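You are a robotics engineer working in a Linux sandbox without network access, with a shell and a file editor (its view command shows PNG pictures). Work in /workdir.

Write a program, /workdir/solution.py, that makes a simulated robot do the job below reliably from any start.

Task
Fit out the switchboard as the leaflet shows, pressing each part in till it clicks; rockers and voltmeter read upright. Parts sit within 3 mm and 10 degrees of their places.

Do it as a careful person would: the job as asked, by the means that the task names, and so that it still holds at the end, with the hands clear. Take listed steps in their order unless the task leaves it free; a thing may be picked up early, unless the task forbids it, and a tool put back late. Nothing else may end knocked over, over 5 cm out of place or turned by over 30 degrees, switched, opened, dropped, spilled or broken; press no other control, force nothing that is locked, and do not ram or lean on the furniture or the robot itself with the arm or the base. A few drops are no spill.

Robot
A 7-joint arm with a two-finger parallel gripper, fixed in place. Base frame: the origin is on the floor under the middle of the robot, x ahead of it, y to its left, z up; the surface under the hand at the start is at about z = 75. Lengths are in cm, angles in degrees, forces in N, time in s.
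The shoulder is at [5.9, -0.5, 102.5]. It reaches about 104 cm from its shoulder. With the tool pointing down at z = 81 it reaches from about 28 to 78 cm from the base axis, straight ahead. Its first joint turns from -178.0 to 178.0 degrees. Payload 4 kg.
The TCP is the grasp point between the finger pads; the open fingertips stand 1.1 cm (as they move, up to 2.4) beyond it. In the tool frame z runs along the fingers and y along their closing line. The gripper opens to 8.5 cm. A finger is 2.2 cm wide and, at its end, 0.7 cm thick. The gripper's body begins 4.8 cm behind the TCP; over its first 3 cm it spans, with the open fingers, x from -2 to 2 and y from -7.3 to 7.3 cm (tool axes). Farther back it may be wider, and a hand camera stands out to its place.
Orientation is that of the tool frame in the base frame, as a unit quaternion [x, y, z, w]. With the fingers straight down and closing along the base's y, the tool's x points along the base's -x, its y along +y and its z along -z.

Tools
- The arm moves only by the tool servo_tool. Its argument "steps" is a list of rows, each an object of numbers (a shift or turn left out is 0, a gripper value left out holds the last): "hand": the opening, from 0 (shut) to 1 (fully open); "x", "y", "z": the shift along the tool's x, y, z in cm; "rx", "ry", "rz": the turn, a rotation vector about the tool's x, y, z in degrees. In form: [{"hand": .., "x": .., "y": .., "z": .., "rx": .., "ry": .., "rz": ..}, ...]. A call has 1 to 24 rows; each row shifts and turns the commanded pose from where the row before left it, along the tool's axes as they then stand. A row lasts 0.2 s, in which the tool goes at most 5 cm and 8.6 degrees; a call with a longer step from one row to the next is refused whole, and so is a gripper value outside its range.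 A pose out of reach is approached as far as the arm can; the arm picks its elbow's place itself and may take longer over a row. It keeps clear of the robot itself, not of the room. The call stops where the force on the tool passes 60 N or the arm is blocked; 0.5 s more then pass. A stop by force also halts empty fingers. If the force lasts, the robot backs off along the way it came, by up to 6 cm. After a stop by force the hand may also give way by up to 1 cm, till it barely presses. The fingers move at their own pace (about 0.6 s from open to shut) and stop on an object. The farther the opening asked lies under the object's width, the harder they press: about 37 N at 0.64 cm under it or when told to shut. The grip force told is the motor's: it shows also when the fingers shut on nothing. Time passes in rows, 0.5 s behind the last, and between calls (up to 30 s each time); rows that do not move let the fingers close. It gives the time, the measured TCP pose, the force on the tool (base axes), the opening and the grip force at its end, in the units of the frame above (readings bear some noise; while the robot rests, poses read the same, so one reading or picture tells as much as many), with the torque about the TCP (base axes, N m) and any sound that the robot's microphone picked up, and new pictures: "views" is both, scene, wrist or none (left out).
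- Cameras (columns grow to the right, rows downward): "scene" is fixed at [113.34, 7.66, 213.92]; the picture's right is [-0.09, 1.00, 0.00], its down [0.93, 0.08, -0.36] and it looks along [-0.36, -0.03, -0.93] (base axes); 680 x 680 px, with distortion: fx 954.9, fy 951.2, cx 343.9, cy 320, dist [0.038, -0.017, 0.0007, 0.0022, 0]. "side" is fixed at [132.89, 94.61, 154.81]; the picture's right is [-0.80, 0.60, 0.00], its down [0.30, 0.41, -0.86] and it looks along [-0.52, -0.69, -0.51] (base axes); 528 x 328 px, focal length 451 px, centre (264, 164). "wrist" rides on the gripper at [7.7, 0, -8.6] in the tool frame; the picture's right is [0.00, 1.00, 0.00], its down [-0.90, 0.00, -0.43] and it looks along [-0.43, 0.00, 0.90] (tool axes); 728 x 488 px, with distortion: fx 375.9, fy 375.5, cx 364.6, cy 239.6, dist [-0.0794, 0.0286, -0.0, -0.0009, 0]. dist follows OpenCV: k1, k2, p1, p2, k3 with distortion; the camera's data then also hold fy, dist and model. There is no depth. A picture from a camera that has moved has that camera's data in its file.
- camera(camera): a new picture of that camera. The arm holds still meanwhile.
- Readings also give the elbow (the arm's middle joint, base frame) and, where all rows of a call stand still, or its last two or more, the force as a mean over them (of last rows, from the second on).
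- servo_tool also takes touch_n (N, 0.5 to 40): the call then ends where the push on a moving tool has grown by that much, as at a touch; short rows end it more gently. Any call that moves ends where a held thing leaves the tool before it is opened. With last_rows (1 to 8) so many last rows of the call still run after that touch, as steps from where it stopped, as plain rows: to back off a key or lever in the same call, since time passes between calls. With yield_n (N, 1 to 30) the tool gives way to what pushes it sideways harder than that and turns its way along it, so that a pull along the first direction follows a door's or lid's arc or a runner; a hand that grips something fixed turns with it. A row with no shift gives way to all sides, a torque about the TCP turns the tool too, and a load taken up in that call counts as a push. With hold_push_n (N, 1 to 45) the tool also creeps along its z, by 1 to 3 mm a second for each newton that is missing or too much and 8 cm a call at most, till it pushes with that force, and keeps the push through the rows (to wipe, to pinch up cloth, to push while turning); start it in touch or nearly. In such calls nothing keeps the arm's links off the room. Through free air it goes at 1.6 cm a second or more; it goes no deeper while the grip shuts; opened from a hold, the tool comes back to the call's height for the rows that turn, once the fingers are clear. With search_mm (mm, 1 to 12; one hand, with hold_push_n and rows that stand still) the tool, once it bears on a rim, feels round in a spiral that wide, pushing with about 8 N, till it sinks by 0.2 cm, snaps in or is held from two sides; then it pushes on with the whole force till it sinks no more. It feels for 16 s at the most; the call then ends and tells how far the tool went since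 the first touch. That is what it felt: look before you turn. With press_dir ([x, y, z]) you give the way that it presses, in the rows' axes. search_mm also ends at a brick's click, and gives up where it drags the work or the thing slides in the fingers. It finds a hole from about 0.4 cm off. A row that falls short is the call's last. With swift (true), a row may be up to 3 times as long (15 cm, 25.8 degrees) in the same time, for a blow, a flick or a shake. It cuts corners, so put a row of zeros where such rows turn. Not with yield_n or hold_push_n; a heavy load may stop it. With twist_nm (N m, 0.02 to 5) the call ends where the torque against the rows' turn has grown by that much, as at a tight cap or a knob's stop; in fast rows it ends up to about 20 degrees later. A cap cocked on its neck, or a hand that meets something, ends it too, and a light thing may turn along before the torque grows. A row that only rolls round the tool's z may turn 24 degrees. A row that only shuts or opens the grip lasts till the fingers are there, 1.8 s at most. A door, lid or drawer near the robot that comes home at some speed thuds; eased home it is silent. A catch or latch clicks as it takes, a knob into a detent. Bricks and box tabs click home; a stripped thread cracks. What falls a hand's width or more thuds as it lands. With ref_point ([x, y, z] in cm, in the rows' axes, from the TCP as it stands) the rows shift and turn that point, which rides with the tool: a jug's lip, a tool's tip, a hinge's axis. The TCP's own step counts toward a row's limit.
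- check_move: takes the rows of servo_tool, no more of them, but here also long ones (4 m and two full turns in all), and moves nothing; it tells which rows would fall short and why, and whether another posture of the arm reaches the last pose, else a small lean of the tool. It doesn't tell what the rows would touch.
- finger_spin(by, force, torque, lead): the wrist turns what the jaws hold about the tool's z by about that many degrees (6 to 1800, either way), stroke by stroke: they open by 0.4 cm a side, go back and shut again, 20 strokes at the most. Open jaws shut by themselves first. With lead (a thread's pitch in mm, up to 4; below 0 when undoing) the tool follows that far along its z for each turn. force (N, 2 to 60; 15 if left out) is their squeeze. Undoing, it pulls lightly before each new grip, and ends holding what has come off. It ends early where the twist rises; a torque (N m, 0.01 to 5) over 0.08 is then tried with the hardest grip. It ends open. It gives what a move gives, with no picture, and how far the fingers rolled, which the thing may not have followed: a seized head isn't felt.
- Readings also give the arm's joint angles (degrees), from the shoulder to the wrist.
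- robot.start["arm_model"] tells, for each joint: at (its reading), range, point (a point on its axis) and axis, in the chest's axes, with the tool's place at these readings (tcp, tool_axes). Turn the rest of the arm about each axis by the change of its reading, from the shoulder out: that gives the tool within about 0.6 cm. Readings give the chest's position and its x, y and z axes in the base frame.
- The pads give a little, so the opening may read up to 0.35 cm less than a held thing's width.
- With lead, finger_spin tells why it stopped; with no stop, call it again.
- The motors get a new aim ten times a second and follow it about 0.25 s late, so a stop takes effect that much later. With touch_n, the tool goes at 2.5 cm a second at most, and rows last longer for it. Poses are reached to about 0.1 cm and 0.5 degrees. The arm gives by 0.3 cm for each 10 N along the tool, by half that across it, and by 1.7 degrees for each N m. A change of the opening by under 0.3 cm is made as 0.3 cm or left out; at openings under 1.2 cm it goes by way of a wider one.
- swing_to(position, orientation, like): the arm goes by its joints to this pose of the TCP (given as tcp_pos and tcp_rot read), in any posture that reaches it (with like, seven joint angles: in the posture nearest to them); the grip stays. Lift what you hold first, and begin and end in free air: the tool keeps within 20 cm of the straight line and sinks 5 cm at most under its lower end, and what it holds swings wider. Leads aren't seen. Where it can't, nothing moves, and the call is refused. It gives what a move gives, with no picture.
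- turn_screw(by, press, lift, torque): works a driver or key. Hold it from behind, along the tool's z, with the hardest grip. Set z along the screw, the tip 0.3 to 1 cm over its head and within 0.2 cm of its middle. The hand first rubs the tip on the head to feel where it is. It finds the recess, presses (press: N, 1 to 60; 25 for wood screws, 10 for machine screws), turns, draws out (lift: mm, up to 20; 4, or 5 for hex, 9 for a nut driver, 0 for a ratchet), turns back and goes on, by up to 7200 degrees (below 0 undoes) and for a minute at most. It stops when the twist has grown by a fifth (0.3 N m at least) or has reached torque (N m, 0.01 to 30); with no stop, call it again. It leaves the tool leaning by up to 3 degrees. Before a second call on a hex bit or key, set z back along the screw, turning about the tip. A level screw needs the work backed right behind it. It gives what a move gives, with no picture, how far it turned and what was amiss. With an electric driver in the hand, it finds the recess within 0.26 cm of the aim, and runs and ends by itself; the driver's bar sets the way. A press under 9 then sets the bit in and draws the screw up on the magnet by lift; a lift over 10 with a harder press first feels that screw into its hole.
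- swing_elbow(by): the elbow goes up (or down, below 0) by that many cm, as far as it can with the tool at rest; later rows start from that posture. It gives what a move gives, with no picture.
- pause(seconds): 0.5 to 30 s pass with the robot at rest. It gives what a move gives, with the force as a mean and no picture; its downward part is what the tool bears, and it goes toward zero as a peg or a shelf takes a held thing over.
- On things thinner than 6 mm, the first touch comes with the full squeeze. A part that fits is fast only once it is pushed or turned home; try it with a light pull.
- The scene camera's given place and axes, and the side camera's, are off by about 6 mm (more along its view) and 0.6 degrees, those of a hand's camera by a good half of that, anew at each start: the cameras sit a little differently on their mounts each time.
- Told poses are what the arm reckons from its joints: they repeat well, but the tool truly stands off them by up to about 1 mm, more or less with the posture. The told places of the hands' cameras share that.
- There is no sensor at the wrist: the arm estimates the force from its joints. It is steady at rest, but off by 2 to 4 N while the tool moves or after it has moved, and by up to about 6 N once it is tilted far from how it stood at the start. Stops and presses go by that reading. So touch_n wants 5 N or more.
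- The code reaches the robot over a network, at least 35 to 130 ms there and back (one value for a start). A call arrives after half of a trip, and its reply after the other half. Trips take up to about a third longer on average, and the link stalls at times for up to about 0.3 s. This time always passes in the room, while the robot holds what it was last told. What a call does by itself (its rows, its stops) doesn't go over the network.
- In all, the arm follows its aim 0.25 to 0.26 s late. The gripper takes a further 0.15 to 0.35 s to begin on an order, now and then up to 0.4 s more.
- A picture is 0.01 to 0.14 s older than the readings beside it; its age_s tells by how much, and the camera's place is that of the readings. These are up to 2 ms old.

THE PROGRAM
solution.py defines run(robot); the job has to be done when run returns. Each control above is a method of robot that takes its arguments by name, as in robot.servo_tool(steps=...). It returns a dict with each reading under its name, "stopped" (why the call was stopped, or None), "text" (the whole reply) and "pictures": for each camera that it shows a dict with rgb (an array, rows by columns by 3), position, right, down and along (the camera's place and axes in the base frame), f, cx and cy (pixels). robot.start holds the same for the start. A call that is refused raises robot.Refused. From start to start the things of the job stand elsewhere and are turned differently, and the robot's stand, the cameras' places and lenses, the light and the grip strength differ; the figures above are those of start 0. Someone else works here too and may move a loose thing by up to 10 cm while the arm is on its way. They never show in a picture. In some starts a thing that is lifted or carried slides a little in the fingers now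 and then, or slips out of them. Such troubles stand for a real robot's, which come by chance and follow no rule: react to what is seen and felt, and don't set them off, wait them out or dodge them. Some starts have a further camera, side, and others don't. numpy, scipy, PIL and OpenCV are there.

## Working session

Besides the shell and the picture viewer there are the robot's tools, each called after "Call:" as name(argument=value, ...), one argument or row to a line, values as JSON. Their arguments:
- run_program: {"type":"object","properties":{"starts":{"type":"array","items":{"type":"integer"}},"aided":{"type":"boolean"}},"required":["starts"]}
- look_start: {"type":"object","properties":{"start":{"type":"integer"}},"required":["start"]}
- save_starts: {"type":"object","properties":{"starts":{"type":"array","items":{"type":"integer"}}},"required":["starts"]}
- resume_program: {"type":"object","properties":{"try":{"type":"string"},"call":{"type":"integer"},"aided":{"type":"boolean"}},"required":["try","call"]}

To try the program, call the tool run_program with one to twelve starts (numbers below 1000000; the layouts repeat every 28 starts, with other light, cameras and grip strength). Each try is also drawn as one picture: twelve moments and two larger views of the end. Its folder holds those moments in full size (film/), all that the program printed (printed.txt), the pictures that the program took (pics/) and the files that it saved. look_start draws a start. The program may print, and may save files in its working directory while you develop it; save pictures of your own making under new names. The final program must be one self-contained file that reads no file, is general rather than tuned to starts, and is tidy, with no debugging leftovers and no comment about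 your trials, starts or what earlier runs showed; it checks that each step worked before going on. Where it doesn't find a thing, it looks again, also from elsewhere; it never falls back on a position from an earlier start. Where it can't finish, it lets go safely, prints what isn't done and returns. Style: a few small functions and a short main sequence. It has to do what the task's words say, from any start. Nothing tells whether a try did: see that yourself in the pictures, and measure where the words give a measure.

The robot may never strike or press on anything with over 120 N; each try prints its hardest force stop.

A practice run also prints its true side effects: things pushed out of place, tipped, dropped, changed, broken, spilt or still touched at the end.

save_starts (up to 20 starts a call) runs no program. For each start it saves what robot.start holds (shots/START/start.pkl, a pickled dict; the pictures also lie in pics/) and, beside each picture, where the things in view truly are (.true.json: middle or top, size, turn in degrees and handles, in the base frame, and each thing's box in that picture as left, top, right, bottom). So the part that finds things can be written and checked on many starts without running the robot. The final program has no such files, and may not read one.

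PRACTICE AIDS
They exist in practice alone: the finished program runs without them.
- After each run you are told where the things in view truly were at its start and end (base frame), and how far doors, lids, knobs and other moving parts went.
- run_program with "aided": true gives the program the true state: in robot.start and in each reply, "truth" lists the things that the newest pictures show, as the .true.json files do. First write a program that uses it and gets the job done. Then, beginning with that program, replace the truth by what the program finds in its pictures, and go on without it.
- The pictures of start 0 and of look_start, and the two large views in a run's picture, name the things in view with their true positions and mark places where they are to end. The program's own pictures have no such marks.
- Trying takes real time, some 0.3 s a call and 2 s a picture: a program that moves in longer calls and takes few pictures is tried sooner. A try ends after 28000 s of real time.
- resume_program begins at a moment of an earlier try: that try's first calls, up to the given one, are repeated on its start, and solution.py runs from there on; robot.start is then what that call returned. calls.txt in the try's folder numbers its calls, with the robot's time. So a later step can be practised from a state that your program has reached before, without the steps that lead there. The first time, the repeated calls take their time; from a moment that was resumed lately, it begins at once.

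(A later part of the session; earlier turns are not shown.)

```bash
cd /workdir && ./mk.sh final && wc -l solution.py && python -m pyflakes solution.py 2>&1 | head; cat mk.sh; cat src/a_*.py src/b_*.py src/c_*.py
```

```text
1645 solution.py
1645 solution.py
python3.13: No module named pyflakes
#!/bin/sh
# dev build: sources + logging tail;  "final": sources only, without the note() hooks
cd /workdir
if [ "$1" = final ]; then cat src/*.py | grep -v '^ *note(' > solution.py; else cat src/*.py dev/tail.py $2 > solution.py; fi
python3 -m py_compile solution.py && wc -l solution.py
"""Fit out the pontoon switchboard as its leaflet shows.

Each part is found by fitting its shape to hand-camera pictures, stood up on a
free spot of the mat if it lies, set over its place and pressed in till it clicks.
Lengths are in cm and angles in degrees; a pose is a 4 x 4 matrix in the base frame.
"""
import itertools
import math
import re
from collections import namedtuple
from contextlib import suppress
from dataclasses import dataclass, field
from functools import lru_cache

import cv2
import numpy as np
from numpy.linalg import inv, norm
from scipy.spatial.transform import Rotation

# ---------------------------------------------------------------- geometry

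X, Y, Z = np.eye(3)


def unit(v):
    return np.asarray(v, float) / norm(v)


def turn(axis, degrees):
    return cv2.Rodrigues(math.radians(degrees) * np.asarray(axis, float))[0]


def pose(place=(0, 0, 0), axes=np.eye(3)):
    T = np.eye(4)
    T[:3, :3], T[:3, 3] = axes, place
    return T


def apply(T, points):
    return np.asarray(points, float) @ T[:3, :3].T + T[:3, 3]


def shifted(T, by):
    return pose(T[:3, 3] + by, T[:3, :3])


def twisted(T, twist):
    """T moved by a shift and a rotation vector (radians) about its own origin."""
    return pose(T[:3, 3] + twist[:3], cv2.Rodrigues(twist[3:])[0] @ T[:3, :3])


def rotation_vector(R):
    return Rotation.from_matrix(R).as_rotvec(degrees=True)


def angle(a, b):
    return math.degrees(math.acos(np.clip(unit(a) @ unit(b), -1, 1)))


def heading(v):
    return math.degrees(math.atan2(v[1], v[0]))


def wrap(degrees):
    return (degrees + 180) % 360 - 180


def facing(direction):
    """The shortest turn that takes the z axis to this direction."""
    return turn(unit(np.cross(Z, direction) + 1e-9 * X), angle(Z, direction))


def slab(width, length, *heights, at=(0, 0)):
    """Corners of a rectangle at each of the heights."""
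    return np.array([(at[0] + a * width / 2, at[1] + b * length / 2, z)
                     for z in heights for a in (-1, 1) for b in (-1, 1)], float)


def disc(diameter, *heights, at=(0, 0)):
    """Points on a circle at each of the heights."""
    a = np.linspace(0, 2 * np.pi, 32, endpoint=False)
    return np.vstack([np.c_[at[0] + diameter / 2 * np.cos(a), at[1] + diameter / 2 * np.sin(a), 0 * a + z]
                      for z in heights])


# ---------------------------------------------------------------- the things of the job

TABLE, BOARD_TOP, HOLDER_TOP, PANEL = 75.0, 75.9, 77.5, 79.0
PITCH, ROCKER_ROW, BREAKER_ROW, ROUND_ROW = 4.4, 0.4, -6.4, 6.8    # places on the panel; its +y reads as up
LEAFLET_LEAN = turn(X, 63)
BUTTON = np.array([0, 0.55, 1.87])    # the dark button on a breaker

# A shape is a list of convex pieces, each a paint (None if it hardly shows) and its corners.
CASE = ([("light", np.vstack([disc(2, 0, at=(x, y)) for x in (-11.5, 11.5) for y in (-9.5, 9.5)]))]
        + [("dark", disc(2.96, 0.001, at=(x, ROUND_ROW))) for x in (-5, 5)]
        + [("dark", slab(2.12, 3.67, 0.001, at=(k * PITCH, ROCKER_ROW))) for k in range(-2, 3)]
        + [("dark", slab(0.76, 2.06, 0.001, at=(k * PITCH, BREAKER_ROW))) for k in range(-2, 3)])
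BOARD = [("wood", slab(24, 26, -0.9, 0))]
LEAFLET = [("white", slab(42, 29.7, 0, 0.01, at=(0, 14.85)) @ LEAFLET_LEAN.T)]


# A way to take a part: the line the fingers close along, the width there, the points that the pads
# can bear on, and whether it will do to press the part in.
Grip = namedtuple("Grip", "axis width zone firm")


@dataclass(eq=False)
class Part:
    """A part's own origin lies where it comes to bear, and its z points out of its seat."""
    name: str
    kind: str
    pieces: list
    grips: list
    lying: list              # the directions in it that can point up while it lies on its side
    seat: tuple              # on the panel
    spins: tuple             # the turns about its z in which it may be seated
    where: np.ndarray = None
    readable: bool = True    # False while it is not known which way up it reads
    misses: list = field(default_factory=list)    # where the fingers have shut on nothing
    seated: bool = False
    setbacks: int = 0

    @property
    def corners(self):
        return np.vstack([corners for _, corners in self.pieces])

    @property
    def middle(self):
        return (self.corners.min(0) + self.corners.max(0)) / 2

    @property
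    def centre(self):
        return apply(self.where, self.middle)

    @property
    def head(self):
        """The pieces that still show when it stands in a hole."""
        return [(paint, np.maximum(c, [-99, -99, 0])) for paint, c in self.pieces if c[:, 2].max() > 0]


def face(low, high):
    """Points spread evenly between two corners."""
    return np.array(list(itertools.product(*[np.unique(np.linspace(a, b, 7)) for a, b in zip(low, high)])))


def tipped(leans, spins):
    return [turn(Z, spin) @ turn(Y, lean) @ Z for lean in leans for spin in spins]


def round_part(name, pieces, leans, seat, spins):
    corners = np.vstack([c for _, c in pieces])
    low, (radius, _, top) = corners[:, 2].min(), corners.max(0)
    rim = face((0, -0.2, 0.1), (0, 0.2, top - 0.05))
    grips = [Grip(turn(Z, a) @ X, 2 * radius, rim @ turn(Z, a).T, True) for a in range(0, 180, 15)]
    grips.append(Grip(Z, top - low, face((-0.9, -0.9, 0), (0.9, 0.9, 0)) + (top + low) / 2 * Z, False))
    return Part(name, name, pieces, grips, tipped(leans, range(0, 360, 15)), seat, spins)


def rocker(colour, slot):
    paddle = np.vstack([slab(2.25, 3.95, 0.34), slab(2.25, 0, 1.05, at=(0, -1.97)), slab(2.25, 0.7, 1.5, at=(0, 1.62))])
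    pieces = [("black", slab(2.1, 3.56, -1.78, 0)), (colour, slab(2.5, 4.36, 0, 0.34)), (colour, paddle)]
    grips = [Grip(X, 2.4, face((0, -1, 0.3), (0, 1, 1.25)), True),
             Grip(Y, 4.3, face((-1.05, 0, 0), (1.05, 0, 0.9)), True),
             Grip(Z, 3.2, face((-1, -0.4, -0.15), (1, 1.7, -0.15)), False)]
    return Part(f"{colour} rocker", "rocker", pieces, grips, tipped([82], (0, 180)), (slot * PITCH, ROCKER_ROW, 0), (0,))


def breaker(colour, slot):
    grips = [Grip(X, 0.7, face((0, -0.95, 0.5), (0, 0.95, 1.8)), True), Grip(Y, 2.0, face((-0.3, 0, 0.5), (0.3, 0, 1.8)), True)]
    pieces = [*[("metal", slab(0.1, 0.55, -1.45, -0.85, at=(0, y))) for y in (-0.47, 0.47)],
              ("dark", BUTTON + disc(0.42, 0)), (colour, slab(0.7, 2, -0.85, 1.85))]
    return Part(f"{colour} breaker", "breaker", pieces, grips, [X, -X, Y, -Y], (slot * PITCH, BREAKER_ROW, 0), (0, 180))


def cover():
    grips = [Grip(Y, 3.8, face((x - 1, 0, 1), (x + 1, 0, 2.7)), x == 0) for x in (0, -2, 2, -4, 4)]
    pieces = [(None, np.vstack([slab(23.3, 3.8, 0, 2.8), slab(8, 3.8, 0, 2.8)])), ("smoke", slab(23.3, 3.8, 2.81))]
    return Part("cover", "cover", pieces, grips, [], (0, BREAKER_ROW, 0), (0, 180))


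def leaflet_parts():
    """The parts in the leaflet's order, each with its place."""
    any_spin, body = tuple(range(0, 360, 15)), ("black", disc(2.86, -1.76, 0))
    dial = [body, ("metal", disc(3.7, 0, 1.2)), ("white", disc(3.5, 1.21))]
    return [round_part("voltmeter", dial, [76], (-5, ROUND_ROW, 0), (0,)),
            round_part("outlet", [body, ("black", disc(3.68, 0, 1.2))], [76], (5, ROUND_ROW, 0), any_spin),
            round_part("cap", [("red", disc(2.05, -0.85, 0)), ("red", disc(3.28, 0, 1.02))], [54, 90], (5, ROUND_ROW, 1.2), any_spin),
            *[rocker(colour, k - 2) for k, colour in enumerate(["green", "white", "blue", "red", "yellow"])],
            *[breaker(colour, k - 2) for k, colour in enumerate(["orange", "orange", "red", "red", "blue"])],
            cover()]


def one_of(kind):
    return next(part for part in leaflet_parts() if part.kind == kind)
# ---------------------------------------------------------------- pictures

MAT = np.array([0.46, 0.574, 0.614])    # the mat's colour in a balanced picture


def ramp(value, level, width):
    return np.clip((value - level) / width + 0.5, 0, 1)


def mat_colour(rgb):
    """The mat is the coolest large area in any picture of the bench, whatever the camera's colour cast."""
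    pixels = cv2.resize(rgb, None, fx=0.2, fy=0.2, interpolation=cv2.INTER_AREA).reshape(-1, 3) + 0.1
    r, g, b = pixels.T
    warmth = np.where((r > 35) & (abs(b - g) < 0.25 * g), r / b, 9)
    return np.median(pixels[warmth < 1.1 * np.percentile(warmth, 2)], axis=0)


def colour_left(warmth):
    """The share of the bare wood's or mat's colour that each pixel has."""
    wood = warmth[(warmth > 0.36) & (warmth < 0.6)]
    return warmth / np.where(warmth > 0, np.median(wood) if wood.size > 2000 else 0.45, -0.25)


def paint_map(rgb, glare, paint):
    """How much each pixel of a balanced picture looks like this paint, from 0 to 1."""
    r, g, b = cv2.split(rgb)
    top, low = np.maximum(np.maximum(r, g), b), np.minimum(np.minimum(r, g), b)
    scale = top + 0.02
    saturation, warmth = (top - low) / scale, (r - b) / scale
    rules = {
        "green": lambda: ramp((g - np.maximum(r, b)) / scale, 0.1, 0.1),
        "blue": lambda: ramp((b - g) / scale, 0.16, 0.1),
        "red": lambda: ramp((r - g - abs(g - b)) / scale, 0.2, 0.16),
        "yellow": lambda: ramp((g - b) / scale, 0.42, 0.1) * ramp(g / scale, 0.68, 0.06),
        "orange": lambda: ramp(colour_left(warmth), 1.28, 0.5) * ramp((g - b) / (abs(r - b) + 0.02), 0.33, 0.1) * ramp(-g / scale, -0.8, 0.06),
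        "black": lambda: ramp(-top - (top - low), -0.37, 0.12) * ramp(-saturation, -0.42, 0.14) * ramp(warmth, -0.13, 0.1),
        "white": lambda: ramp(-abs(warmth - 0.06), -0.17, 0.08) * ramp(-saturation, -0.25, 0.08) * ramp(top, 0.42, 0.1),
        "mat": lambda: ramp(-abs(warmth + 0.25), -0.07, 0.05) * ramp(-abs((b - g) / scale - 0.06), -0.07, 0.04),
        "wood": lambda: ramp(-abs(warmth - 0.39), -0.19, 0.06) * ramp(g / scale, 0.66, 0.04) * ramp(top, 0.42, 0.1),
        "clear": lambda: np.maximum(ramp(-abs(colour_left(warmth) - 0.6), -0.24, 0.16) * ramp(top, 0.32, 0.1), glare),
        "smoke": lambda: -2.5 * np.log(scale) - 2 * colour_left(warmth),
        "dark": lambda: -2.5 * np.log(scale),
        "light": lambda: 2.5 * np.log(r + 0.02),
    }
    return rules["white" if paint == "metal" else paint]().astype(np.float32)


class View:
    """A colour-balanced picture with its camera."""

    def __init__(self, picture, mount=np.eye(4)):
        axes = np.column_stack([picture["right"], picture["down"], picture["along"]])
        self.told = pose(picture["position"], Rotation.from_matrix(axes).as_matrix())
        self.camera = self.told @ mount
        self.K = np.array([[picture["f"], 0, picture["cx"]], [0, picture.get("fy", picture["f"]), picture["cy"]], [0, 0, 1]])
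        self.distortion = np.array(picture.get("dist", [0] * 5), float)
        rgb = cv2.GaussianBlur(np.asarray(picture["rgb"], np.float32), (0, 0), 0.7)
        self.rgb = (rgb * MAT / mat_colour(rgb)).astype(np.float32)
        self.glare = ramp(rgb.min(2), 235, 20)
        self.free = np.ones(rgb.shape[:2], np.float32)    # 0 where the hand hides the view
        self.maps = {}

    @property
    def eye(self):
        return self.camera[:3, 3]

    def paint(self, paint):
        if paint not in self.maps:
            self.maps[paint] = paint_map(self.rgb, self.glare, paint)
        return self.maps[paint]

    def project(self, points):
        local = (np.asarray(points, float) - self.eye) @ self.camera[:3, :3]
        depth = np.maximum(local[..., 2], 0.1)
        x, y = np.clip(local[..., 0] / depth, -2.5, 2.5), np.clip(local[..., 1] / depth, -2.5, 2.5)
        k1, k2, p1, p2, k3 = self.distortion
        r2 = x * x + y * y
        gain = 1 + r2 * (k1 + r2 * (k2 + r2 * k3))
        u = x * gain + 2 * p1 * x * y + p2 * (r2 + 2 * x * x)
        v = y * gain + 2 * p2 * x * y + p1 * (r2 + 2 * y * y)
        return np.stack([self.K[0, 0] * u + self.K[0, 2], self.K[1, 1] * v + self.K[1, 2]], -1)

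    def point_at(self, pixel, height):
        """Where the pixel's ray meets a level plane."""
        x, y = cv2.undistortPoints(np.array([[pixel]], float), self.K, self.distortion).ravel()
        ray = self.camera[:3, :3] @ [x, y, 1]
        return self.eye + ray * (height - self.eye[2]) / min(ray[2], -0.05)

    def cover(self, image, corners, value, margin=0):
        """Fill the part of `image` that a convex body covers."""
        hull = cv2.convexHull(self.project(corners).round().astype(np.int32))
        cv2.fillConvexPoly(image, hull, value)
        if margin:
            cv2.polylines(image, [hull], True, value, 2 * margin)

    def shown(self, paint, points):
        """How much of the paint shows at these points in space."""
        return sample(self.paint(paint) * self.free, self.project(points))


def grid(frame, width, length, step):
    """Points on the x-y plane of a frame: rows along its y, columns along its x."""
    x, y = np.meshgrid(*[np.arange(step / 2 - side / 2, side / 2, step) for side in (width, length)])
    return apply(frame, np.stack([x, y, 0 * x], -1))


def sample(image, pixels):
    pixels = np.asarray(pixels, np.float32)
    values = cv2.remap(image, pixels if pixels.ndim == 3 else pixels[None], None, cv2.INTER_LINEAR)
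    return values if pixels.ndim == 3 else values[0]


# ---------------------------------------------------------------- fitting shapes to pictures

ANY_WAY = np.eye(6)
UPRIGHT = ANY_WAY[:, [0, 1, 2, 5]]
ON_TABLE = ANY_WAY[:, [0, 1, 5]]


def back_to_front(pieces, eye_height):
    """The pieces of a shape are convex and stacked along its z."""
    return sorted(pieces, key=lambda p: -max(p[1][:, 2].min() - eye_height, eye_height - p[1][:, 2].max()))


def within(polygon, points):
    sides, offsets = np.roll(polygon, -1, 0) - polygon, points[:, None] - polygon
    return (sides[:, 0] * offsets[..., 1] - sides[:, 1] * offsets[..., 0] >= 0).all(1)


def outline(view, pieces, T):
    """For each piece: its paint, points where its outline shows, their pixels and outward normals."""
    def flat(points):
        return (points[:, :2] - view.eye[:2]) / np.maximum(view.eye[2] - points[:, 2:], 0.5)

    eye_height, layers = apply(inv(T), view.eye)[2], []
    for paint, corners in back_to_front(pieces, eye_height):
        if np.ptp(corners[:, 2]) > 0 or eye_height > corners[0, 2]:
            if paint == "metal" and T[2, 2] < -0.7:    # of upturned chrome, only the flat back shows
                corners = corners[corners[:, 2] == corners[:, 2].min()]
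            corners = apply(T, corners)
            layers.append((paint, corners[cv2.convexHull(flat(corners).astype(np.float32), returnPoints=False).ravel()]))
    for index, (paint, ring) in enumerate(layers):
        if paint is None or (paint == "metal" and T[2, 2] > 0.7):    # upright chrome mirrors the table
            continue
        sides = np.roll(ring, -1, 0) - ring
        lengths = norm(sides, axis=1) + 1e-9
        ends = np.cumsum(lengths)
        steps = np.arange(0.1, ends[-1], 0.2)
        side = np.searchsorted(ends, steps)
        along = sides[side] / lengths[side, None]
        points = ring[side] + along * (steps - ends[side] + lengths[side])[:, None]
        tangent = flat(points + 0.01 * along) - flat(points)
        beyond = flat(points) + 0.004 * tangent[:, ::-1] * [1, -1] / (norm(tangent, axis=1, keepdims=True) + 1e-12)
        shows = np.ones(len(points), bool)
        for other, (other_paint, other_ring) in enumerate(layers):
            if other > index or (other < index and other_paint == paint):
                shows &= ~within(flat(other_ring), beyond)
        pixels = view.project(points)
        tangent = view.project(points + 0.01 * along) - pixels
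        normals = tangent[:, ::-1] * [-1, 1] / (norm(tangent, axis=1, keepdims=True) + 1e-12)
        shows &= np.minimum(sample(view.free, pixels + 3 * normals), sample(view.free, pixels - 3 * normals)) > 0.9
        if shows.any():
            yield paint, points[shows], pixels[shows], normals[shows]


def nearest_edges(view, paint, pixels, normals, reach):
    """How far along each normal the paint ends in the picture (NaN where it does not)."""
    steps = np.arange(-reach - 2.5, reach + 2.6, 0.5)
    line = pixels[:, None] + steps[:, None] * normals[:, None]
    colour, amount = sample(view.rgb, line), sample(view.paint(paint), line)
    slope = norm(colour[:, 6:-4] - colour[:, 4:-6], axis=2)
    drop = np.clip(amount[:, :-10] - amount[:, 10:], 0, 1) * (sample(view.free, line[:, 5:-5]) > 0.9)
    strength = slope * drop
    best = (strength * (1 - 0.5 * (steps[5:-5] / reach) ** 2)).argmax(1).clip(1, len(steps) - 12)
    rows = np.arange(len(best))
    before, peak, after = (strength[rows, best + k] for k in (-1, 0, 1))
    fraction = np.clip(0.5 * (before - after) / np.minimum(before - 2 * peak + after, -1e-9), -2, 2)
    found = (drop[rows, best] > 0.15) & (slope[rows, best] > 0.012)
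    return np.where(found, steps[5:-5][best] + 0.5 * fraction, np.nan)


def edge_equations(view, pieces, T, reach):
    """Outline points, how their pixels move outward as they shift, and how far out their edges lie."""
    rows = [(np.zeros((0, 3)), np.zeros((0, 3)), np.zeros(0))]
    for paint, points, pixels, normals in outline(view, pieces, T):
        gains = np.stack([((view.project(points + 0.01 * e) - pixels) * normals).sum(1) / 0.01 for e in (X, Y, Z)], 1)
        rows.append((points, gains, nearest_edges(view, paint, pixels, normals, reach)))
    return [np.concatenate(column) for column in zip(*rows)]


def twist_rows(points, gains, centre):
    return np.hstack([gains, np.cross(points - centre, gains)])


def robust_solve(A, b, scale, damping):
    A, b = A[np.isfinite(b)], b[np.isfinite(b)]
    x = np.zeros(A.shape[1])
    for spread in (3 * scale, 1.5 * scale, scale, scale):
        weighted = A.T / (1 + ((b - A @ x) / spread) ** 2) ** 2
        x = np.linalg.solve(weighted @ A + damping * np.eye(len(x)), weighted @ b)
    return x


def refine(views, pieces, T, freedom=ANY_WAY, reaches=(9, 7, 5, 4, 3, 2)):
    """Move the shape, within its freedom, till its outline lies on the pictures' edges."""
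    for reach in reaches:
        points, gains, offsets = map(np.concatenate, zip(*[edge_equations(v, pieces, T, reach) for v in views]))
        A = twist_rows(points, gains, T[:3, 3]) @ freedom
        T = twisted(T, freedom @ robust_solve(A, offsets, reach / 3, 30.0 * reach))
    return T


def support(views, pieces, T, reach=3):
    """The share of the shape's outline that the pictures bear out."""
    offsets = np.concatenate([edge_equations(view, pieces, T, reach)[2] for view in views])
    return np.nansum(np.exp(-(2 * offsets / reach) ** 2)) / (len(offsets) + 5)
```

```bash
cd /workdir && cat src/d_*.py src/e_*.py
```

```text
# ---------------------------------------------------------------- finding things

HALF_TURN = pose(axes=turn(Z, 180))
NEEDLE = 225    # where the voltmeter's needle rests when the dial reads upright
CASE_STENCIL = [(-1, slab(29, 25, 0)), (1, slab(25, 21, 0))] + [(-4, corners) for _, corners in CASE[1:]]
LEAFLET_STENCIL = [(-2, slab(50, 6, 0, at=(0, 1))), (1, slab(42, 4, 0, at=(0, 2)))]
COVER_STENCIL = [(-0.7, slab(27, 7.4, 0)), (1, slab(23.3, 4, 0))]

Fit = namedtuple("Fit", "score pose")


def best(fits):
    return max(fits, key=lambda fit: fit.score, default=Fit(0, None))


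def best_fit(views, pieces, guesses, freedom, reaches=(7, 5, 4, 3, 2)):
    """The guess that the pictures bear out best once it is refined."""
    return best(Fit(support(views, pieces, T), T) for T in (refine(views, pieces, T, freedom, reaches) for T in guesses))


def peaks(chart, points, count, apart):
    """The highest values of a chart, and their points in space."""
    radius = round(apart / norm(points[0, 1] - points[0, 0]))
    for _ in range(count):
        _, value, _, cell = cv2.minMaxLoc(chart)
        yield value, points[cell[::-1]]
        cv2.circle(chart, cell, radius, -1e9, -1)


def matches(chart, points, stencil, yaws, count):
    """Level poses, best first, where a stencil of weighted areas takes in the most of a chart."""
    step, found, kept = norm(points[0, 1] - points[0, 0]), [], []
    reach = math.ceil(norm(stencil[0][1], axis=1).max() / step)
    for yaw in yaws:
        kernel = np.zeros((2 * reach + 1,) * 2, np.float32)
        for weight, corners in stencil:
            cells = (corners @ turn(Z, yaw).T)[:, :2] / step + reach
            cv2.fillConvexPoly(kernel, cv2.convexHull(cells.round().astype(np.int32)), weight)
        scores = cv2.filter2D(chart, -1, kernel, borderType=cv2.BORDER_CONSTANT)
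        found += [Fit(score, pose(point, turn(Z, yaw))) for score, point in peaks(scores, points, count, 4)]
    for score, T in sorted(found, key=lambda fit: -fit.score):
        if score > 0 and len(kept) < count and all(norm(T[:3, 3] - other[:3, 3]) > 4 for other in kept):
            kept.append(T)
    return kept


def find_case(view, shape=CASE):
    points = grid(pose(view.point_at(view.K[:2, 2], PANEL)), 130, 130, 0.4)
    guesses = matches(view.shown("white", points), points, CASE_STENCIL, range(0, 360, 4), 2)
    return best_fit([view], shape, guesses + [T @ HALF_TURN for T in guesses], ON_TABLE)


def calibrate(views, case):
    """The case's pose and the camera's offset from its told place that fit pictures from several sides."""
    mount = inv(views[0].told) @ views[0].camera
    for reach in (20, 16, 12, 8, 5, 3, 2):
        rows, offsets = [], []
        for view in views:
            points, gains, offset = edge_equations(view, CASE, case, reach)
            axes = view.camera[:3, :3]
            rows.append(np.hstack([twist_rows(points, gains, case[:3, 3]) @ ON_TABLE,
                                   -twist_rows((points - view.eye) @ axes, gains @ axes, 0)]))
            offsets.append(offset)
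        change = robust_solve(np.vstack(rows), np.concatenate(offsets), reach / 3, 30)
        case, mount = twisted(case, ON_TABLE @ change[:3]), mount @ twisted(np.eye(4), change[3:])
        for view in views:
            view.camera = view.told @ mount
    return case, mount


def find_leaflet(view, case):
    """It stands between the robot and the case, and faces the case."""
    points = grid(pose([*0.7 * case[:2, 3], TABLE + 0.2]), 90, 90, 0.4)
    yaws = heading(case[:3, 3]) + 90 + np.arange(-45, 46, 3)
    return best_fit([view], LEAFLET, matches(view.shown("white", points), points, LEAFLET_STENCIL, yaws, 2), ON_TABLE)


def find_boards(view, case):
    """Rough poses of the wooden boards."""
    points = grid(pose([*case[:2, 3], BOARD_TOP]), 110, 110, 0.25)
    wood = cv2.morphologyEx((view.shown("wood", points) > 0.5).astype(np.uint8), cv2.MORPH_OPEN, np.ones((3, 3)))
    for contour in cv2.findContours(wood, cv2.RETR_EXTERNAL, cv2.CHAIN_APPROX_SIMPLE)[0]:
        if cv2.contourArea(contour) * 0.25 ** 2 > 150:
            middle, _, yaw = cv2.minAreaRect(points[contour[:, 0, 1], contour[:, 0, 0], :2].astype(np.float32))
            yield pose([*middle, BOARD_TOP], turn(Z, yaw))


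def fit_board(views, rough):
    return best_fit(views, BOARD, [rough, rough @ pose(axes=turn(Z, 90))], ON_TABLE, (20, 14, 9, 6, 4, 3, 2))


def find_holder(views, boards):
    """The ridge along the middle of that board on which the breakers stand in a row."""
    tops = np.vstack([face((k * PITCH, -0.9, 1.7), (k * PITCH, 0.9, 1.7)) for k in range(-2, 3)])
    ridges = [shifted(board, (HOLDER_TOP - BOARD_TOP) * Z) for board in boards]
    return best(Fit(sum(view.shown(paint, apply(ridge, tops)).sum() for view in views for paint in ("red", "blue", "orange")), ridge)
                for ridge in ridges).pose


def find_spots(view, bench):
    """Level places on the mat and the boards: x, y, z and the distance from the leaflet or the table's edge."""
    points = grid(pose([*SHOULDER[:2], TABLE]), 190, 190, 1)
    low, high = bench.floor(points, -3), bench.floor(points, 3)
    table = ((view.shown("mat", points) > 0.5) | (high > TABLE)).astype(np.uint8)
    inland = cv2.distanceTransform(cv2.morphologyEx(table, cv2.MORPH_CLOSE, np.ones((9, 9))), cv2.DIST_L2, 5)
    level = (low == high) & (high < PANEL) & (inland > 7)
    return np.dstack([points[..., :2], high, inland])[::4, ::4][level[::4, ::4]]


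@lru_cache(maxsize=None)
def looks(kind):
    """A part's turns, and how it looks from afar in each: 6 cm square, its head's paint and its black apart."""
    part, spins = one_of(kind), range(0, 360, 24) if kind in ("rocker", "breaker") else [0]
    heights = np.linspace(1, -1, 64 if len(spins) > 1 else 160)
    turns = [facing(turn(Z, 137.5 * k) @ [math.sqrt(1 - z * z), 0, z]) @ turn(Z, spin)
             for k, z in enumerate(heights) for spin in spins]
    middle, images = part.pieces[-1][1].mean(0), []
    for R in turns:
        image = np.zeros((144, 144, 3), np.uint8)
        for paint, corners in back_to_front(part.pieces[-1:] if kind == "breaker" else part.pieces, 1000 * R[2, 2]):
            cells = (((corners - middle) @ R.T)[:, :2] * 24 + 71.5).round().astype(np.int32)
            cv2.fillConvexPoly(image, cv2.convexHull(cells), (0, 255, 0) if paint == "black" else (255, 0, 0))
        images.append(cv2.resize(image, (36, 36), interpolation=cv2.INTER_AREA)[..., :2].transpose(2, 0, 1).ravel())
    return np.array(turns), np.array(images, np.float32), middle


def attitudes(view, part, spot, floor):
    """A few unlike poses in which the part would look as the picture does at the spot; one stands and one lies."""
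    turns, images, middle = looks(part.kind)
    frame = pose(spot, facing(unit(view.eye - spot)))
    points = grid(frame, 9, 9, 1 / 6)
    seen = sample(view.free, view.project(points))
    paints = np.stack([2 * view.shown(paint, points) - seen for paint in (part.pieces[-1][0], "black")])
    scores = np.lib.stride_tricks.sliding_window_view(paints, (2, 36, 36)).reshape(19 * 19, -1) @ images.T
    telling = (1, 2) if part.kind in ("rocker", "breaker") else (2,)
    ranked, kept = np.argsort(-scores.max(0)), []
    resting = [ranked[(frame[2, :3] @ turns[ranked] @ np.transpose(ups)).max(1) > 0.94][0] for ups in ([Z], part.lying)]
    for k in [*resting, *ranked[:60]]:
        R = frame[:3, :3] @ turns[k]
        if len(kept) < 6 and all(max(angle(R[:, i], T[:3, i]) for i in telling) > 30 for T in kept):
            row, column = divmod(scores[:, k].argmax(), 19)
            T = pose(apply(frame, [(column - 9) / 6, (row - 9) / 6, 0]) - R @ middle, R)
            ray = view.eye - T[:3, 3]
            kept.append(shifted(T, ray * (floor - apply(T, part.corners)[:, 2].min()) / ray[2]))
    return kept


def likeness(views, part, T):
    """The support for a pose. The ends of the long cover count as much as its sides, and chrome is excused."""
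    whole = support(views, part.pieces, T)
    if part.kind == "cover":
        return (whole + support(views, part.pieces + [(None, slab(21, 7, 0, 2.9))], T)) / 2
    return whole + 0.04 * (part.kind == "voltmeter")


def settle(bench, views, part, T, reaches=(9, 7, 5, 4, 3, 2)):
    """The part's pose refined from T. It has to rest on something, and on the flat it does so squarely."""
    if T[2, 2] > 0.9999 and bench.in_hole(part, T):
        fit = best_fit(views, part.head, [T], ANY_WAY[:, :2], reaches)
        faint = part.name in ("blue breaker", "cover") or (part.name == "orange breaker" and bench.in_seat(part, T))
        return Fit(fit.score + 0.27 * faint, fit.pose)
    T = refine(views, part.pieces, T, ANY_WAY, reaches)
    up = T[:3, :3] @ max([Z, -Z] + part.lying, key=lambda up: T[2, :3] @ up)
    fits = [Fit(0, T)]
    if angle(up, Z) < 20:
        pivot = pose(apply(T, part.pieces[-1][1].mean(0)))
        square, ray = pivot @ pose(axes=facing(up).T) @ inv(pivot) @ T, np.mean([view.eye for view in views], 0) - T[:3, 3]
        rises = bench.landings(part, square)
        may_lean = len(rises) > 1 or bench.in_hole(part, shifted(T, -0.4 * Z))
        fits = [Fit(-0.2 * (not may_lean or angle(up, Z) < 5), T)]
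        fits += [Fit(0.1, refine(views, part.pieces, shifted(square, rise * ray / ray[2]), ON_TABLE, reaches[-3:])) for rise in rises]
    return best(Fit(bonus + 0.04 * T[2, 2] + likeness(views, part, T) - bench.unrest(part, T), T) for bonus, T in fits)


def cover_sightings(bench, views, part, points, allowed):
    seen = sum(sample(view.free, view.project(points)) for view in views)
    chart = allowed * sum(view.shown("clear", points) for view in views) / np.maximum(seen, 1)
    for T in matches(chart, points, COVER_STENCIL, range(0, 180, 4), 2):
        leanings = [T @ pose([x, 0, -0.7], turn(X, roll)) @ pose([0, 0, -1.4]) for roll in (0, -16, 16) for x in (0, -1.2, 1.2)]
        yield best(settle(bench, views, part, guess, (12, 9, 6, 4, 3, 2)) for guess in leanings)


def top_colour(views, T):
    top = apply(T, face((-0.2, -0.9, 1.85), (0.2, 0.2, 1.85)))
    r, g, b = np.median(np.vstack([sample(view.rgb, view.project(top)) for view in views]), axis=0)
    return "blue" if b > r else "red" if g - b < 0.3 * (r - b) else "orange"


def holder_sightings(bench, views, part):
    """Fits of the breakers of this colour that stand in the holder or loosely in this one's seat, found by their buttons."""
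    for slot in [bench.holder @ pose([k * PITCH, 0, -0.15]) for k in range(-2, 3)] + [shifted(bench.seat(part), 0.2 * Z)]:
        showing = [view for view in views if in_sight([view], slot[:3, 3])]
        if not showing:
            continue
        points = grid(slot @ pose(BUTTON[2] * Z), 2.4, 3.2, 0.05)
        specks = [cv2.morphologyEx(view.shown("dark", points), cv2.MORPH_TOPHAT, np.ones((13, 13))) for view in showing]
        guesses = [pose(button, slot[:3, :3]) @ spin @ pose(-BUTTON) for spin in (np.eye(4), HALF_TURN)
                   for depth, button in peaks(cv2.blur(np.min(specks, 0), (7, 7)), points, 2, 0.3) if depth > 0.35]
        fit = best(settle(bench, showing, part, T, (3, 2, 2)) for T in guesses if norm(T[:3, 3] - slot[:3, 3]) < 1)
        if fit.score and top_colour(showing, fit.pose) == part.pieces[-1][0]:
            yield fit


def twins(part):
    """The half turns after which a part looks much the same."""
    middle = pose(part.pieces[-1][1].mean(0) * Z)
    axes = {"rocker": [Z], "breaker": [X, Y, Z], "cap": [X]}.get(part.kind, [])
    return [middle @ pose(axes=turn(axis, 180)) @ inv(middle) for axis in axes]


def patch_sightings(bench, views, part, view, points, allowed):
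    """Fits at the patches of the part's paint in one picture."""
    for paint in ["white", "black"] if part.kind == "voltmeter" else [part.pieces[-1][0]]:
        chart = view.shown(paint, points) * allowed
        chart = cv2.blur(chart, (4, 4) if part.kind == "breaker" else (7, 7)) - 1.3 * cv2.blur(chart, (45, 45))
        for share, spot in peaks(chart, points, 9 if paint == "black" else 5, 2.8):
            if share > 0.15 and (part.setbacks or part.kind != "breaker" or not bench.in_holder(spot)):
                spot = bench.landfall(view.eye, spot, 0.7 if part.kind == "breaker" else 1.7)
                fit = best(settle(bench, views, part, T) for T in attitudes(view, part, spot, bench.floor(spot[None], 0)[0]))
                yield best([fit] + [settle(bench, views, part, fit.pose @ twin, (5, 4, 3, 2)) for twin in twins(part)])


def sightings(bench, views, part, centre, size, on_case=False):
    """Fits of whatever looks like the part within a square round the centre."""
    size, floor = size + 24 * (part.kind == "cover"), PANEL if on_case else BOARD_TOP
    points = grid(pose([*centre[:2], floor + 1.7]), size, size, 0.25)
    if on_case:
        yield settle(bench, views, part, bench.seat(part), (4, 3, 2))
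    if part.kind == "breaker":
        yield from holder_sightings(bench, views, part)
    if part.kind == "cover":
        yield from cover_sightings(bench, views, part, points, bench.unexplained(views[0], points, on_case))
    else:
        for view in views[:1 + part.setbacks]:
            yield from patch_sightings(bench, views, part, view, points, bench.unexplained(view, points, on_case))


def in_sight(views, point):
    return all(sample(view.free, view.project(point + slab(3, 3, 0))).min() > 0.9 for view in views)


def update_parts(bench, views, centre, size, wanted=None, on_case=False):
    """Check the loose parts in sight and search for those that are missing, no two in one place.

    Returns the parts that were seen.
    """
    claims, seen = [], []
    for part in bench.parts:
        if not views or part.seated or not (part is wanted or part.where is None or in_sight(views, part.centre)):
            continue
        fits = [] if part.where is None else [settle(bench, views, part, part.where, (5, 4, 3, 2))]
        if best(fits).score < 0.6 or (part is wanted and (part.setbacks or part.kind != "breaker")):
            fits += sightings(bench, views, part, centre, size, on_case and part is wanted)
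        doubtful = part.misses + [other.centre for other in bench.parts if other.seated and part.kind != "cover"]
        doubtful += [slot[:3, 3] for slot in bench.slots if part.name == "orange breaker"]    # bare wood is orange in there
        for score, T in fits:
            middle = apply(T, part.middle)
            score -= 0.18 * any(norm((spot - middle)[:2]) < 2.2 for spot in doubtful)
            stayed = part.where is not None and norm(middle - part.centre) < 1.5
            needed = 0.4 if stayed else 0.5 if part is wanted else 0.55
            if Room(bench.leaflet_blocks(), 0).clearance(middle[None]) < 1.2:    # it may be a picture of the part
                needed = 0.75
            if score > needed and any(in_sight([view], middle) for view in views):
                claims.append((score + 0.1 * stayed + 0.01 * (part is wanted), part, T))
    for _, part, T in sorted(claims, key=lambda claim: -claim[0]):
        if part not in seen and all(norm(apply(T, part.middle) - other.centre) > 2.3 for other in seen):
            part.where = T
            seen.append(part)
    for other in bench.others(None):
        if not other.seated and other not in seen and any(norm(other.centre - part.centre) < 2.3 for part in seen):
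            other.where = None
    return seen


def needle_turn(views, T):
    """How far the voltmeter's dial is turned from T, by a line along its red needle; None if that does not show."""
    def redness(view, points):
        return sample(view.rgb, view.project(apply(T, points))) @ [1, -1, 0]

    def slant(band):
        weights = np.maximum(band - (band.min(0) + band.max(0)) / 2, 0) + 1e-9
        crest = np.arange(len(band)) @ weights / weights.sum(0)
        return math.degrees(math.atan(np.polyfit(np.arange(len(crest)), crest, 1, w=weights.max(0))[0]))

    turns = np.arange(-180, 180, 2)
    rays = np.array([[turn(Z, NEEDLE + a) @ [r, 0, 1.23] for r in np.linspace(0.5, 1.25, 8)] for a in turns])
    red = np.mean([redness(view, rays) for view in views], axis=(0, 2))
    red, rough = red - np.median(red), turns[red.argmax()]
    if red.max() < max(0.015, 2 * red[abs(wrap(turns - rough)) > 30].max()):
        return None
    band = grid(pose(axes=turn(Z, NEEDLE + rough)) @ pose([0.65, 0, 1.23]), 1.1, 0.7, 0.04)
    return rough + np.mean([slant(redness(view, band)) for view in views])


def lettering_turn(views, T):
    """0 or 180: a rocker's name stands just below its middle, with a blank above; None if that does not show."""
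    ink = np.zeros(2)
    for view in views:
        bands = [view.project(grid(T @ pose([0, y, 1.27 + 0.13 * y]), 1.7, 0.6, 0.05)) for y in (-0.45, 0.45)]
        if min(sample(view.free, band).min() for band in bands) > 0.9:
            ink += [abs(np.diff(sample(view.rgb, band).mean(2), axis=1)).mean() for band in bands]
    return 180 * ink.argmax() if ink.max() > 1.6 * ink.min() + 0.002 else None


def button_turn(views, T):
    """0 or 180: the end of a breaker at which its dark button shows."""
    ends = [apply(T @ spin, BUTTON + disc(0.2, 0)) for spin in (np.eye(4), HALF_TURN)]
    return 180 * np.argmax([sum(view.shown("dark", end).mean() for view in views) for end in ends])


def read_way_up(views, part):
    """Turn the part's pose to the way that its face reads, if that matters and can be seen."""
    reader = {"voltmeter": needle_turn, "rocker": lettering_turn, "breaker": button_turn}.get(part.kind)
    facing_us = [view for view in views if angle(view.eye - part.centre, part.where[:3, 2]) < 50]
    spin = 0 if reader is None else reader(facing_us, part.where) if facing_us else None
    part.readable = spin is not None
    if spin:
        part.where = part.where @ pose(axes=turn(Z, spin))
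        if part.kind == "rocker":
            part.where = refine(views, part.pieces, part.where, UPRIGHT if part.where[2, 2] > 0.999 else ANY_WAY, (4, 3, 2))


# ---------------------------------------------------------------- the robot's body

SHOULDER = np.array([6.0, 0.0, 102.5])
UPPER_ARM, FOREARM, HAND, LONGEST = 42.08, 31.43, 30.95, 72.3
HAND_CAMERA = pose([7.7, 0, -8.6], turn(Y, -25.5))    # in the tool frame, looking along its z
FLIP = np.diag([-1.0, -1, 1])
LIMB_SKIN = disc(11, 0, 8, 16, 24, 32)[::4]


def azimuth(point):
    return heading(point - SHOULDER)


def stretch(T):
    """The distance from shoulder to wrist."""
    return norm(T[..., :3, 3] - HAND * T[..., :3, 2] - SHOULDER, axis=-1)


def joint_angles(tools):
    """The joint angles, elbow up, for a stack of the tool's poses."""
    wrist, length = tools[:, :3, 3] - HAND * tools[:, :3, 2] - SHOULDER, stretch(tools)
    elbow = np.arccos(np.clip((length ** 2 - UPPER_ARM ** 2 - FOREARM ** 2) / (2 * UPPER_ARM * FOREARM), -1, 1))
    lift = np.arccos(wrist[:, 2] / length) - np.arctan2(FOREARM * np.sin(elbow), UPPER_ARM + FOREARM * np.cos(elbow))
    bearing = np.arctan2(wrist[:, 1], wrist[:, 0])
    forearm = Rotation.from_euler("ZY", np.c_[bearing, lift + elbow]).as_matrix()
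    M = forearm.transpose(0, 2, 1) @ tools[:, :3, :3] @ FLIP
    return np.degrees(np.c_[bearing, lift, 0 * lift, elbow, -np.arctan2(M[:, 1, 2], M[:, 0, 2]),
                            np.arccos(np.clip(M[:, 2, 2], -1, 1)), -np.arctan2(M[:, 2, 1], -M[:, 2, 0])])


def within_reach(tools, slack=0):
    wrist_free = (abs(joint_angles(tools)[:, 4:] - [0, 65, 0]) < np.array([130, 46, 164]) + slack).all(1)
    return wrist_free & (24 < stretch(tools)) & (stretch(tools) < LONGEST)


def joints(tool, slack=0):
    """The joint angles for a pose of the tool; None if it is beyond the arm."""
    return joint_angles(tool[None])[0] if within_reach(tool[None], slack)[0] else None


def limbs(q):
    """The frames of the upper arm and the forearm, each with its z along the limb."""
    upper = pose(SHOULDER, turn(Z, q[0]) @ turn(Y, q[1]))
    return upper, upper @ pose(UPPER_ARM * Z, turn(Y, q[3]))


def tool_pose(q):
    return limbs(q)[1] @ pose(FOREARM * Z, turn(Z, -q[4]) @ turn(Y, q[5]) @ turn(Z, -q[6]) @ FLIP) @ pose(HAND * Z)


def pointing_down(yaw, tilt):
    """The tool's axes with its camera toward `yaw` and raised by `tilt`."""
    return turn(Z, yaw) @ turn(Y, -tilt) @ np.diag([1.0, -1, -1])


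def fingertip(gap):
    """How far the fingers end beyond the TCP."""
    return math.sqrt(5.75 ** 2 - (gap / 2 - 0.57) ** 2) - 3.3


def finger_links(gap):
    """Each link of the two fingers: its half width along the tool's x, and its outline in y and z."""
    y, z = gap / 2, fingertip(gap)
    crank = math.radians(39 - 5.4 * gap)
    knuckle = (3.76 + 3.17 * math.cos(crank), -8.35 + 3.17 * math.sin(crank))
    links = [(1.1, [(y, z), (y + 0.7, z), (y + 0.7, z - 3.75), (y, z - 3.75)]),
             (0.7, [(y + 0.7, z - 0.6), (y + 1.2, z - 1), (y + 1.5, z - 3.2), (y + 0.7, z - 3.2)]),
             (1.35, [(y + 0.7, z - 3), (y + 1.6, z - 3.1), (y + 3.1, z - 4.8), (y + 3, z - 5.6), (y + 0.2, z - 5), (y + 0.2, z - 3.8)]),
             (1.95, [(y + 0.2, z - 4), (y + 1.3, z - 4), (2, -8), (0.7, -7.6)]),
             (0.9, [(y + 3.15, z - 5), knuckle, (3, -9), (y + 1.5, z - 5)])]
    return [(half, np.array(line) * [side, 1]) for half, line in links for side in (-1, 1)]


@lru_cache(maxsize=None)
def hand_points(gap):
    """Points on the fingers, palm, wrist, camera and the housings beside the palm, in the tool frame."""
    points = [disc(7.6, -7.8, -10, -12, -14)[::3], disc(9.6, -16, -20, -25, -30, -36)[::3],
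              apply(HAND_CAMERA, face((-2.4, -2.4, -3), (2.4, 2.4, 0))[::6]),
              face((-5.8, -1.5, -11.6), (-5.8, 1.5, -8.4))[::3], face((8.2, -4.5, -17), (8.2, 4.5, -13))[::6]]
    for half, line in finger_links(gap):
        spacing = 0.45 if line[:, 1].max() > -1.5 else 1.4
        for a, b in zip(line, np.roll(line, -1, 0)):
            edge = np.linspace(a, b, math.ceil(norm(b - a) / spacing), endpoint=False)
            points += [np.c_[np.full(len(edge), x), edge] for x in (-half, 0, half)]
    return np.vstack(points)


def arm_points(q):
    upper, fore = limbs(q)
    return np.vstack([apply(upper, LIMB_SKIN + 8 * Z), apply(fore, LIMB_SKIN)])
```

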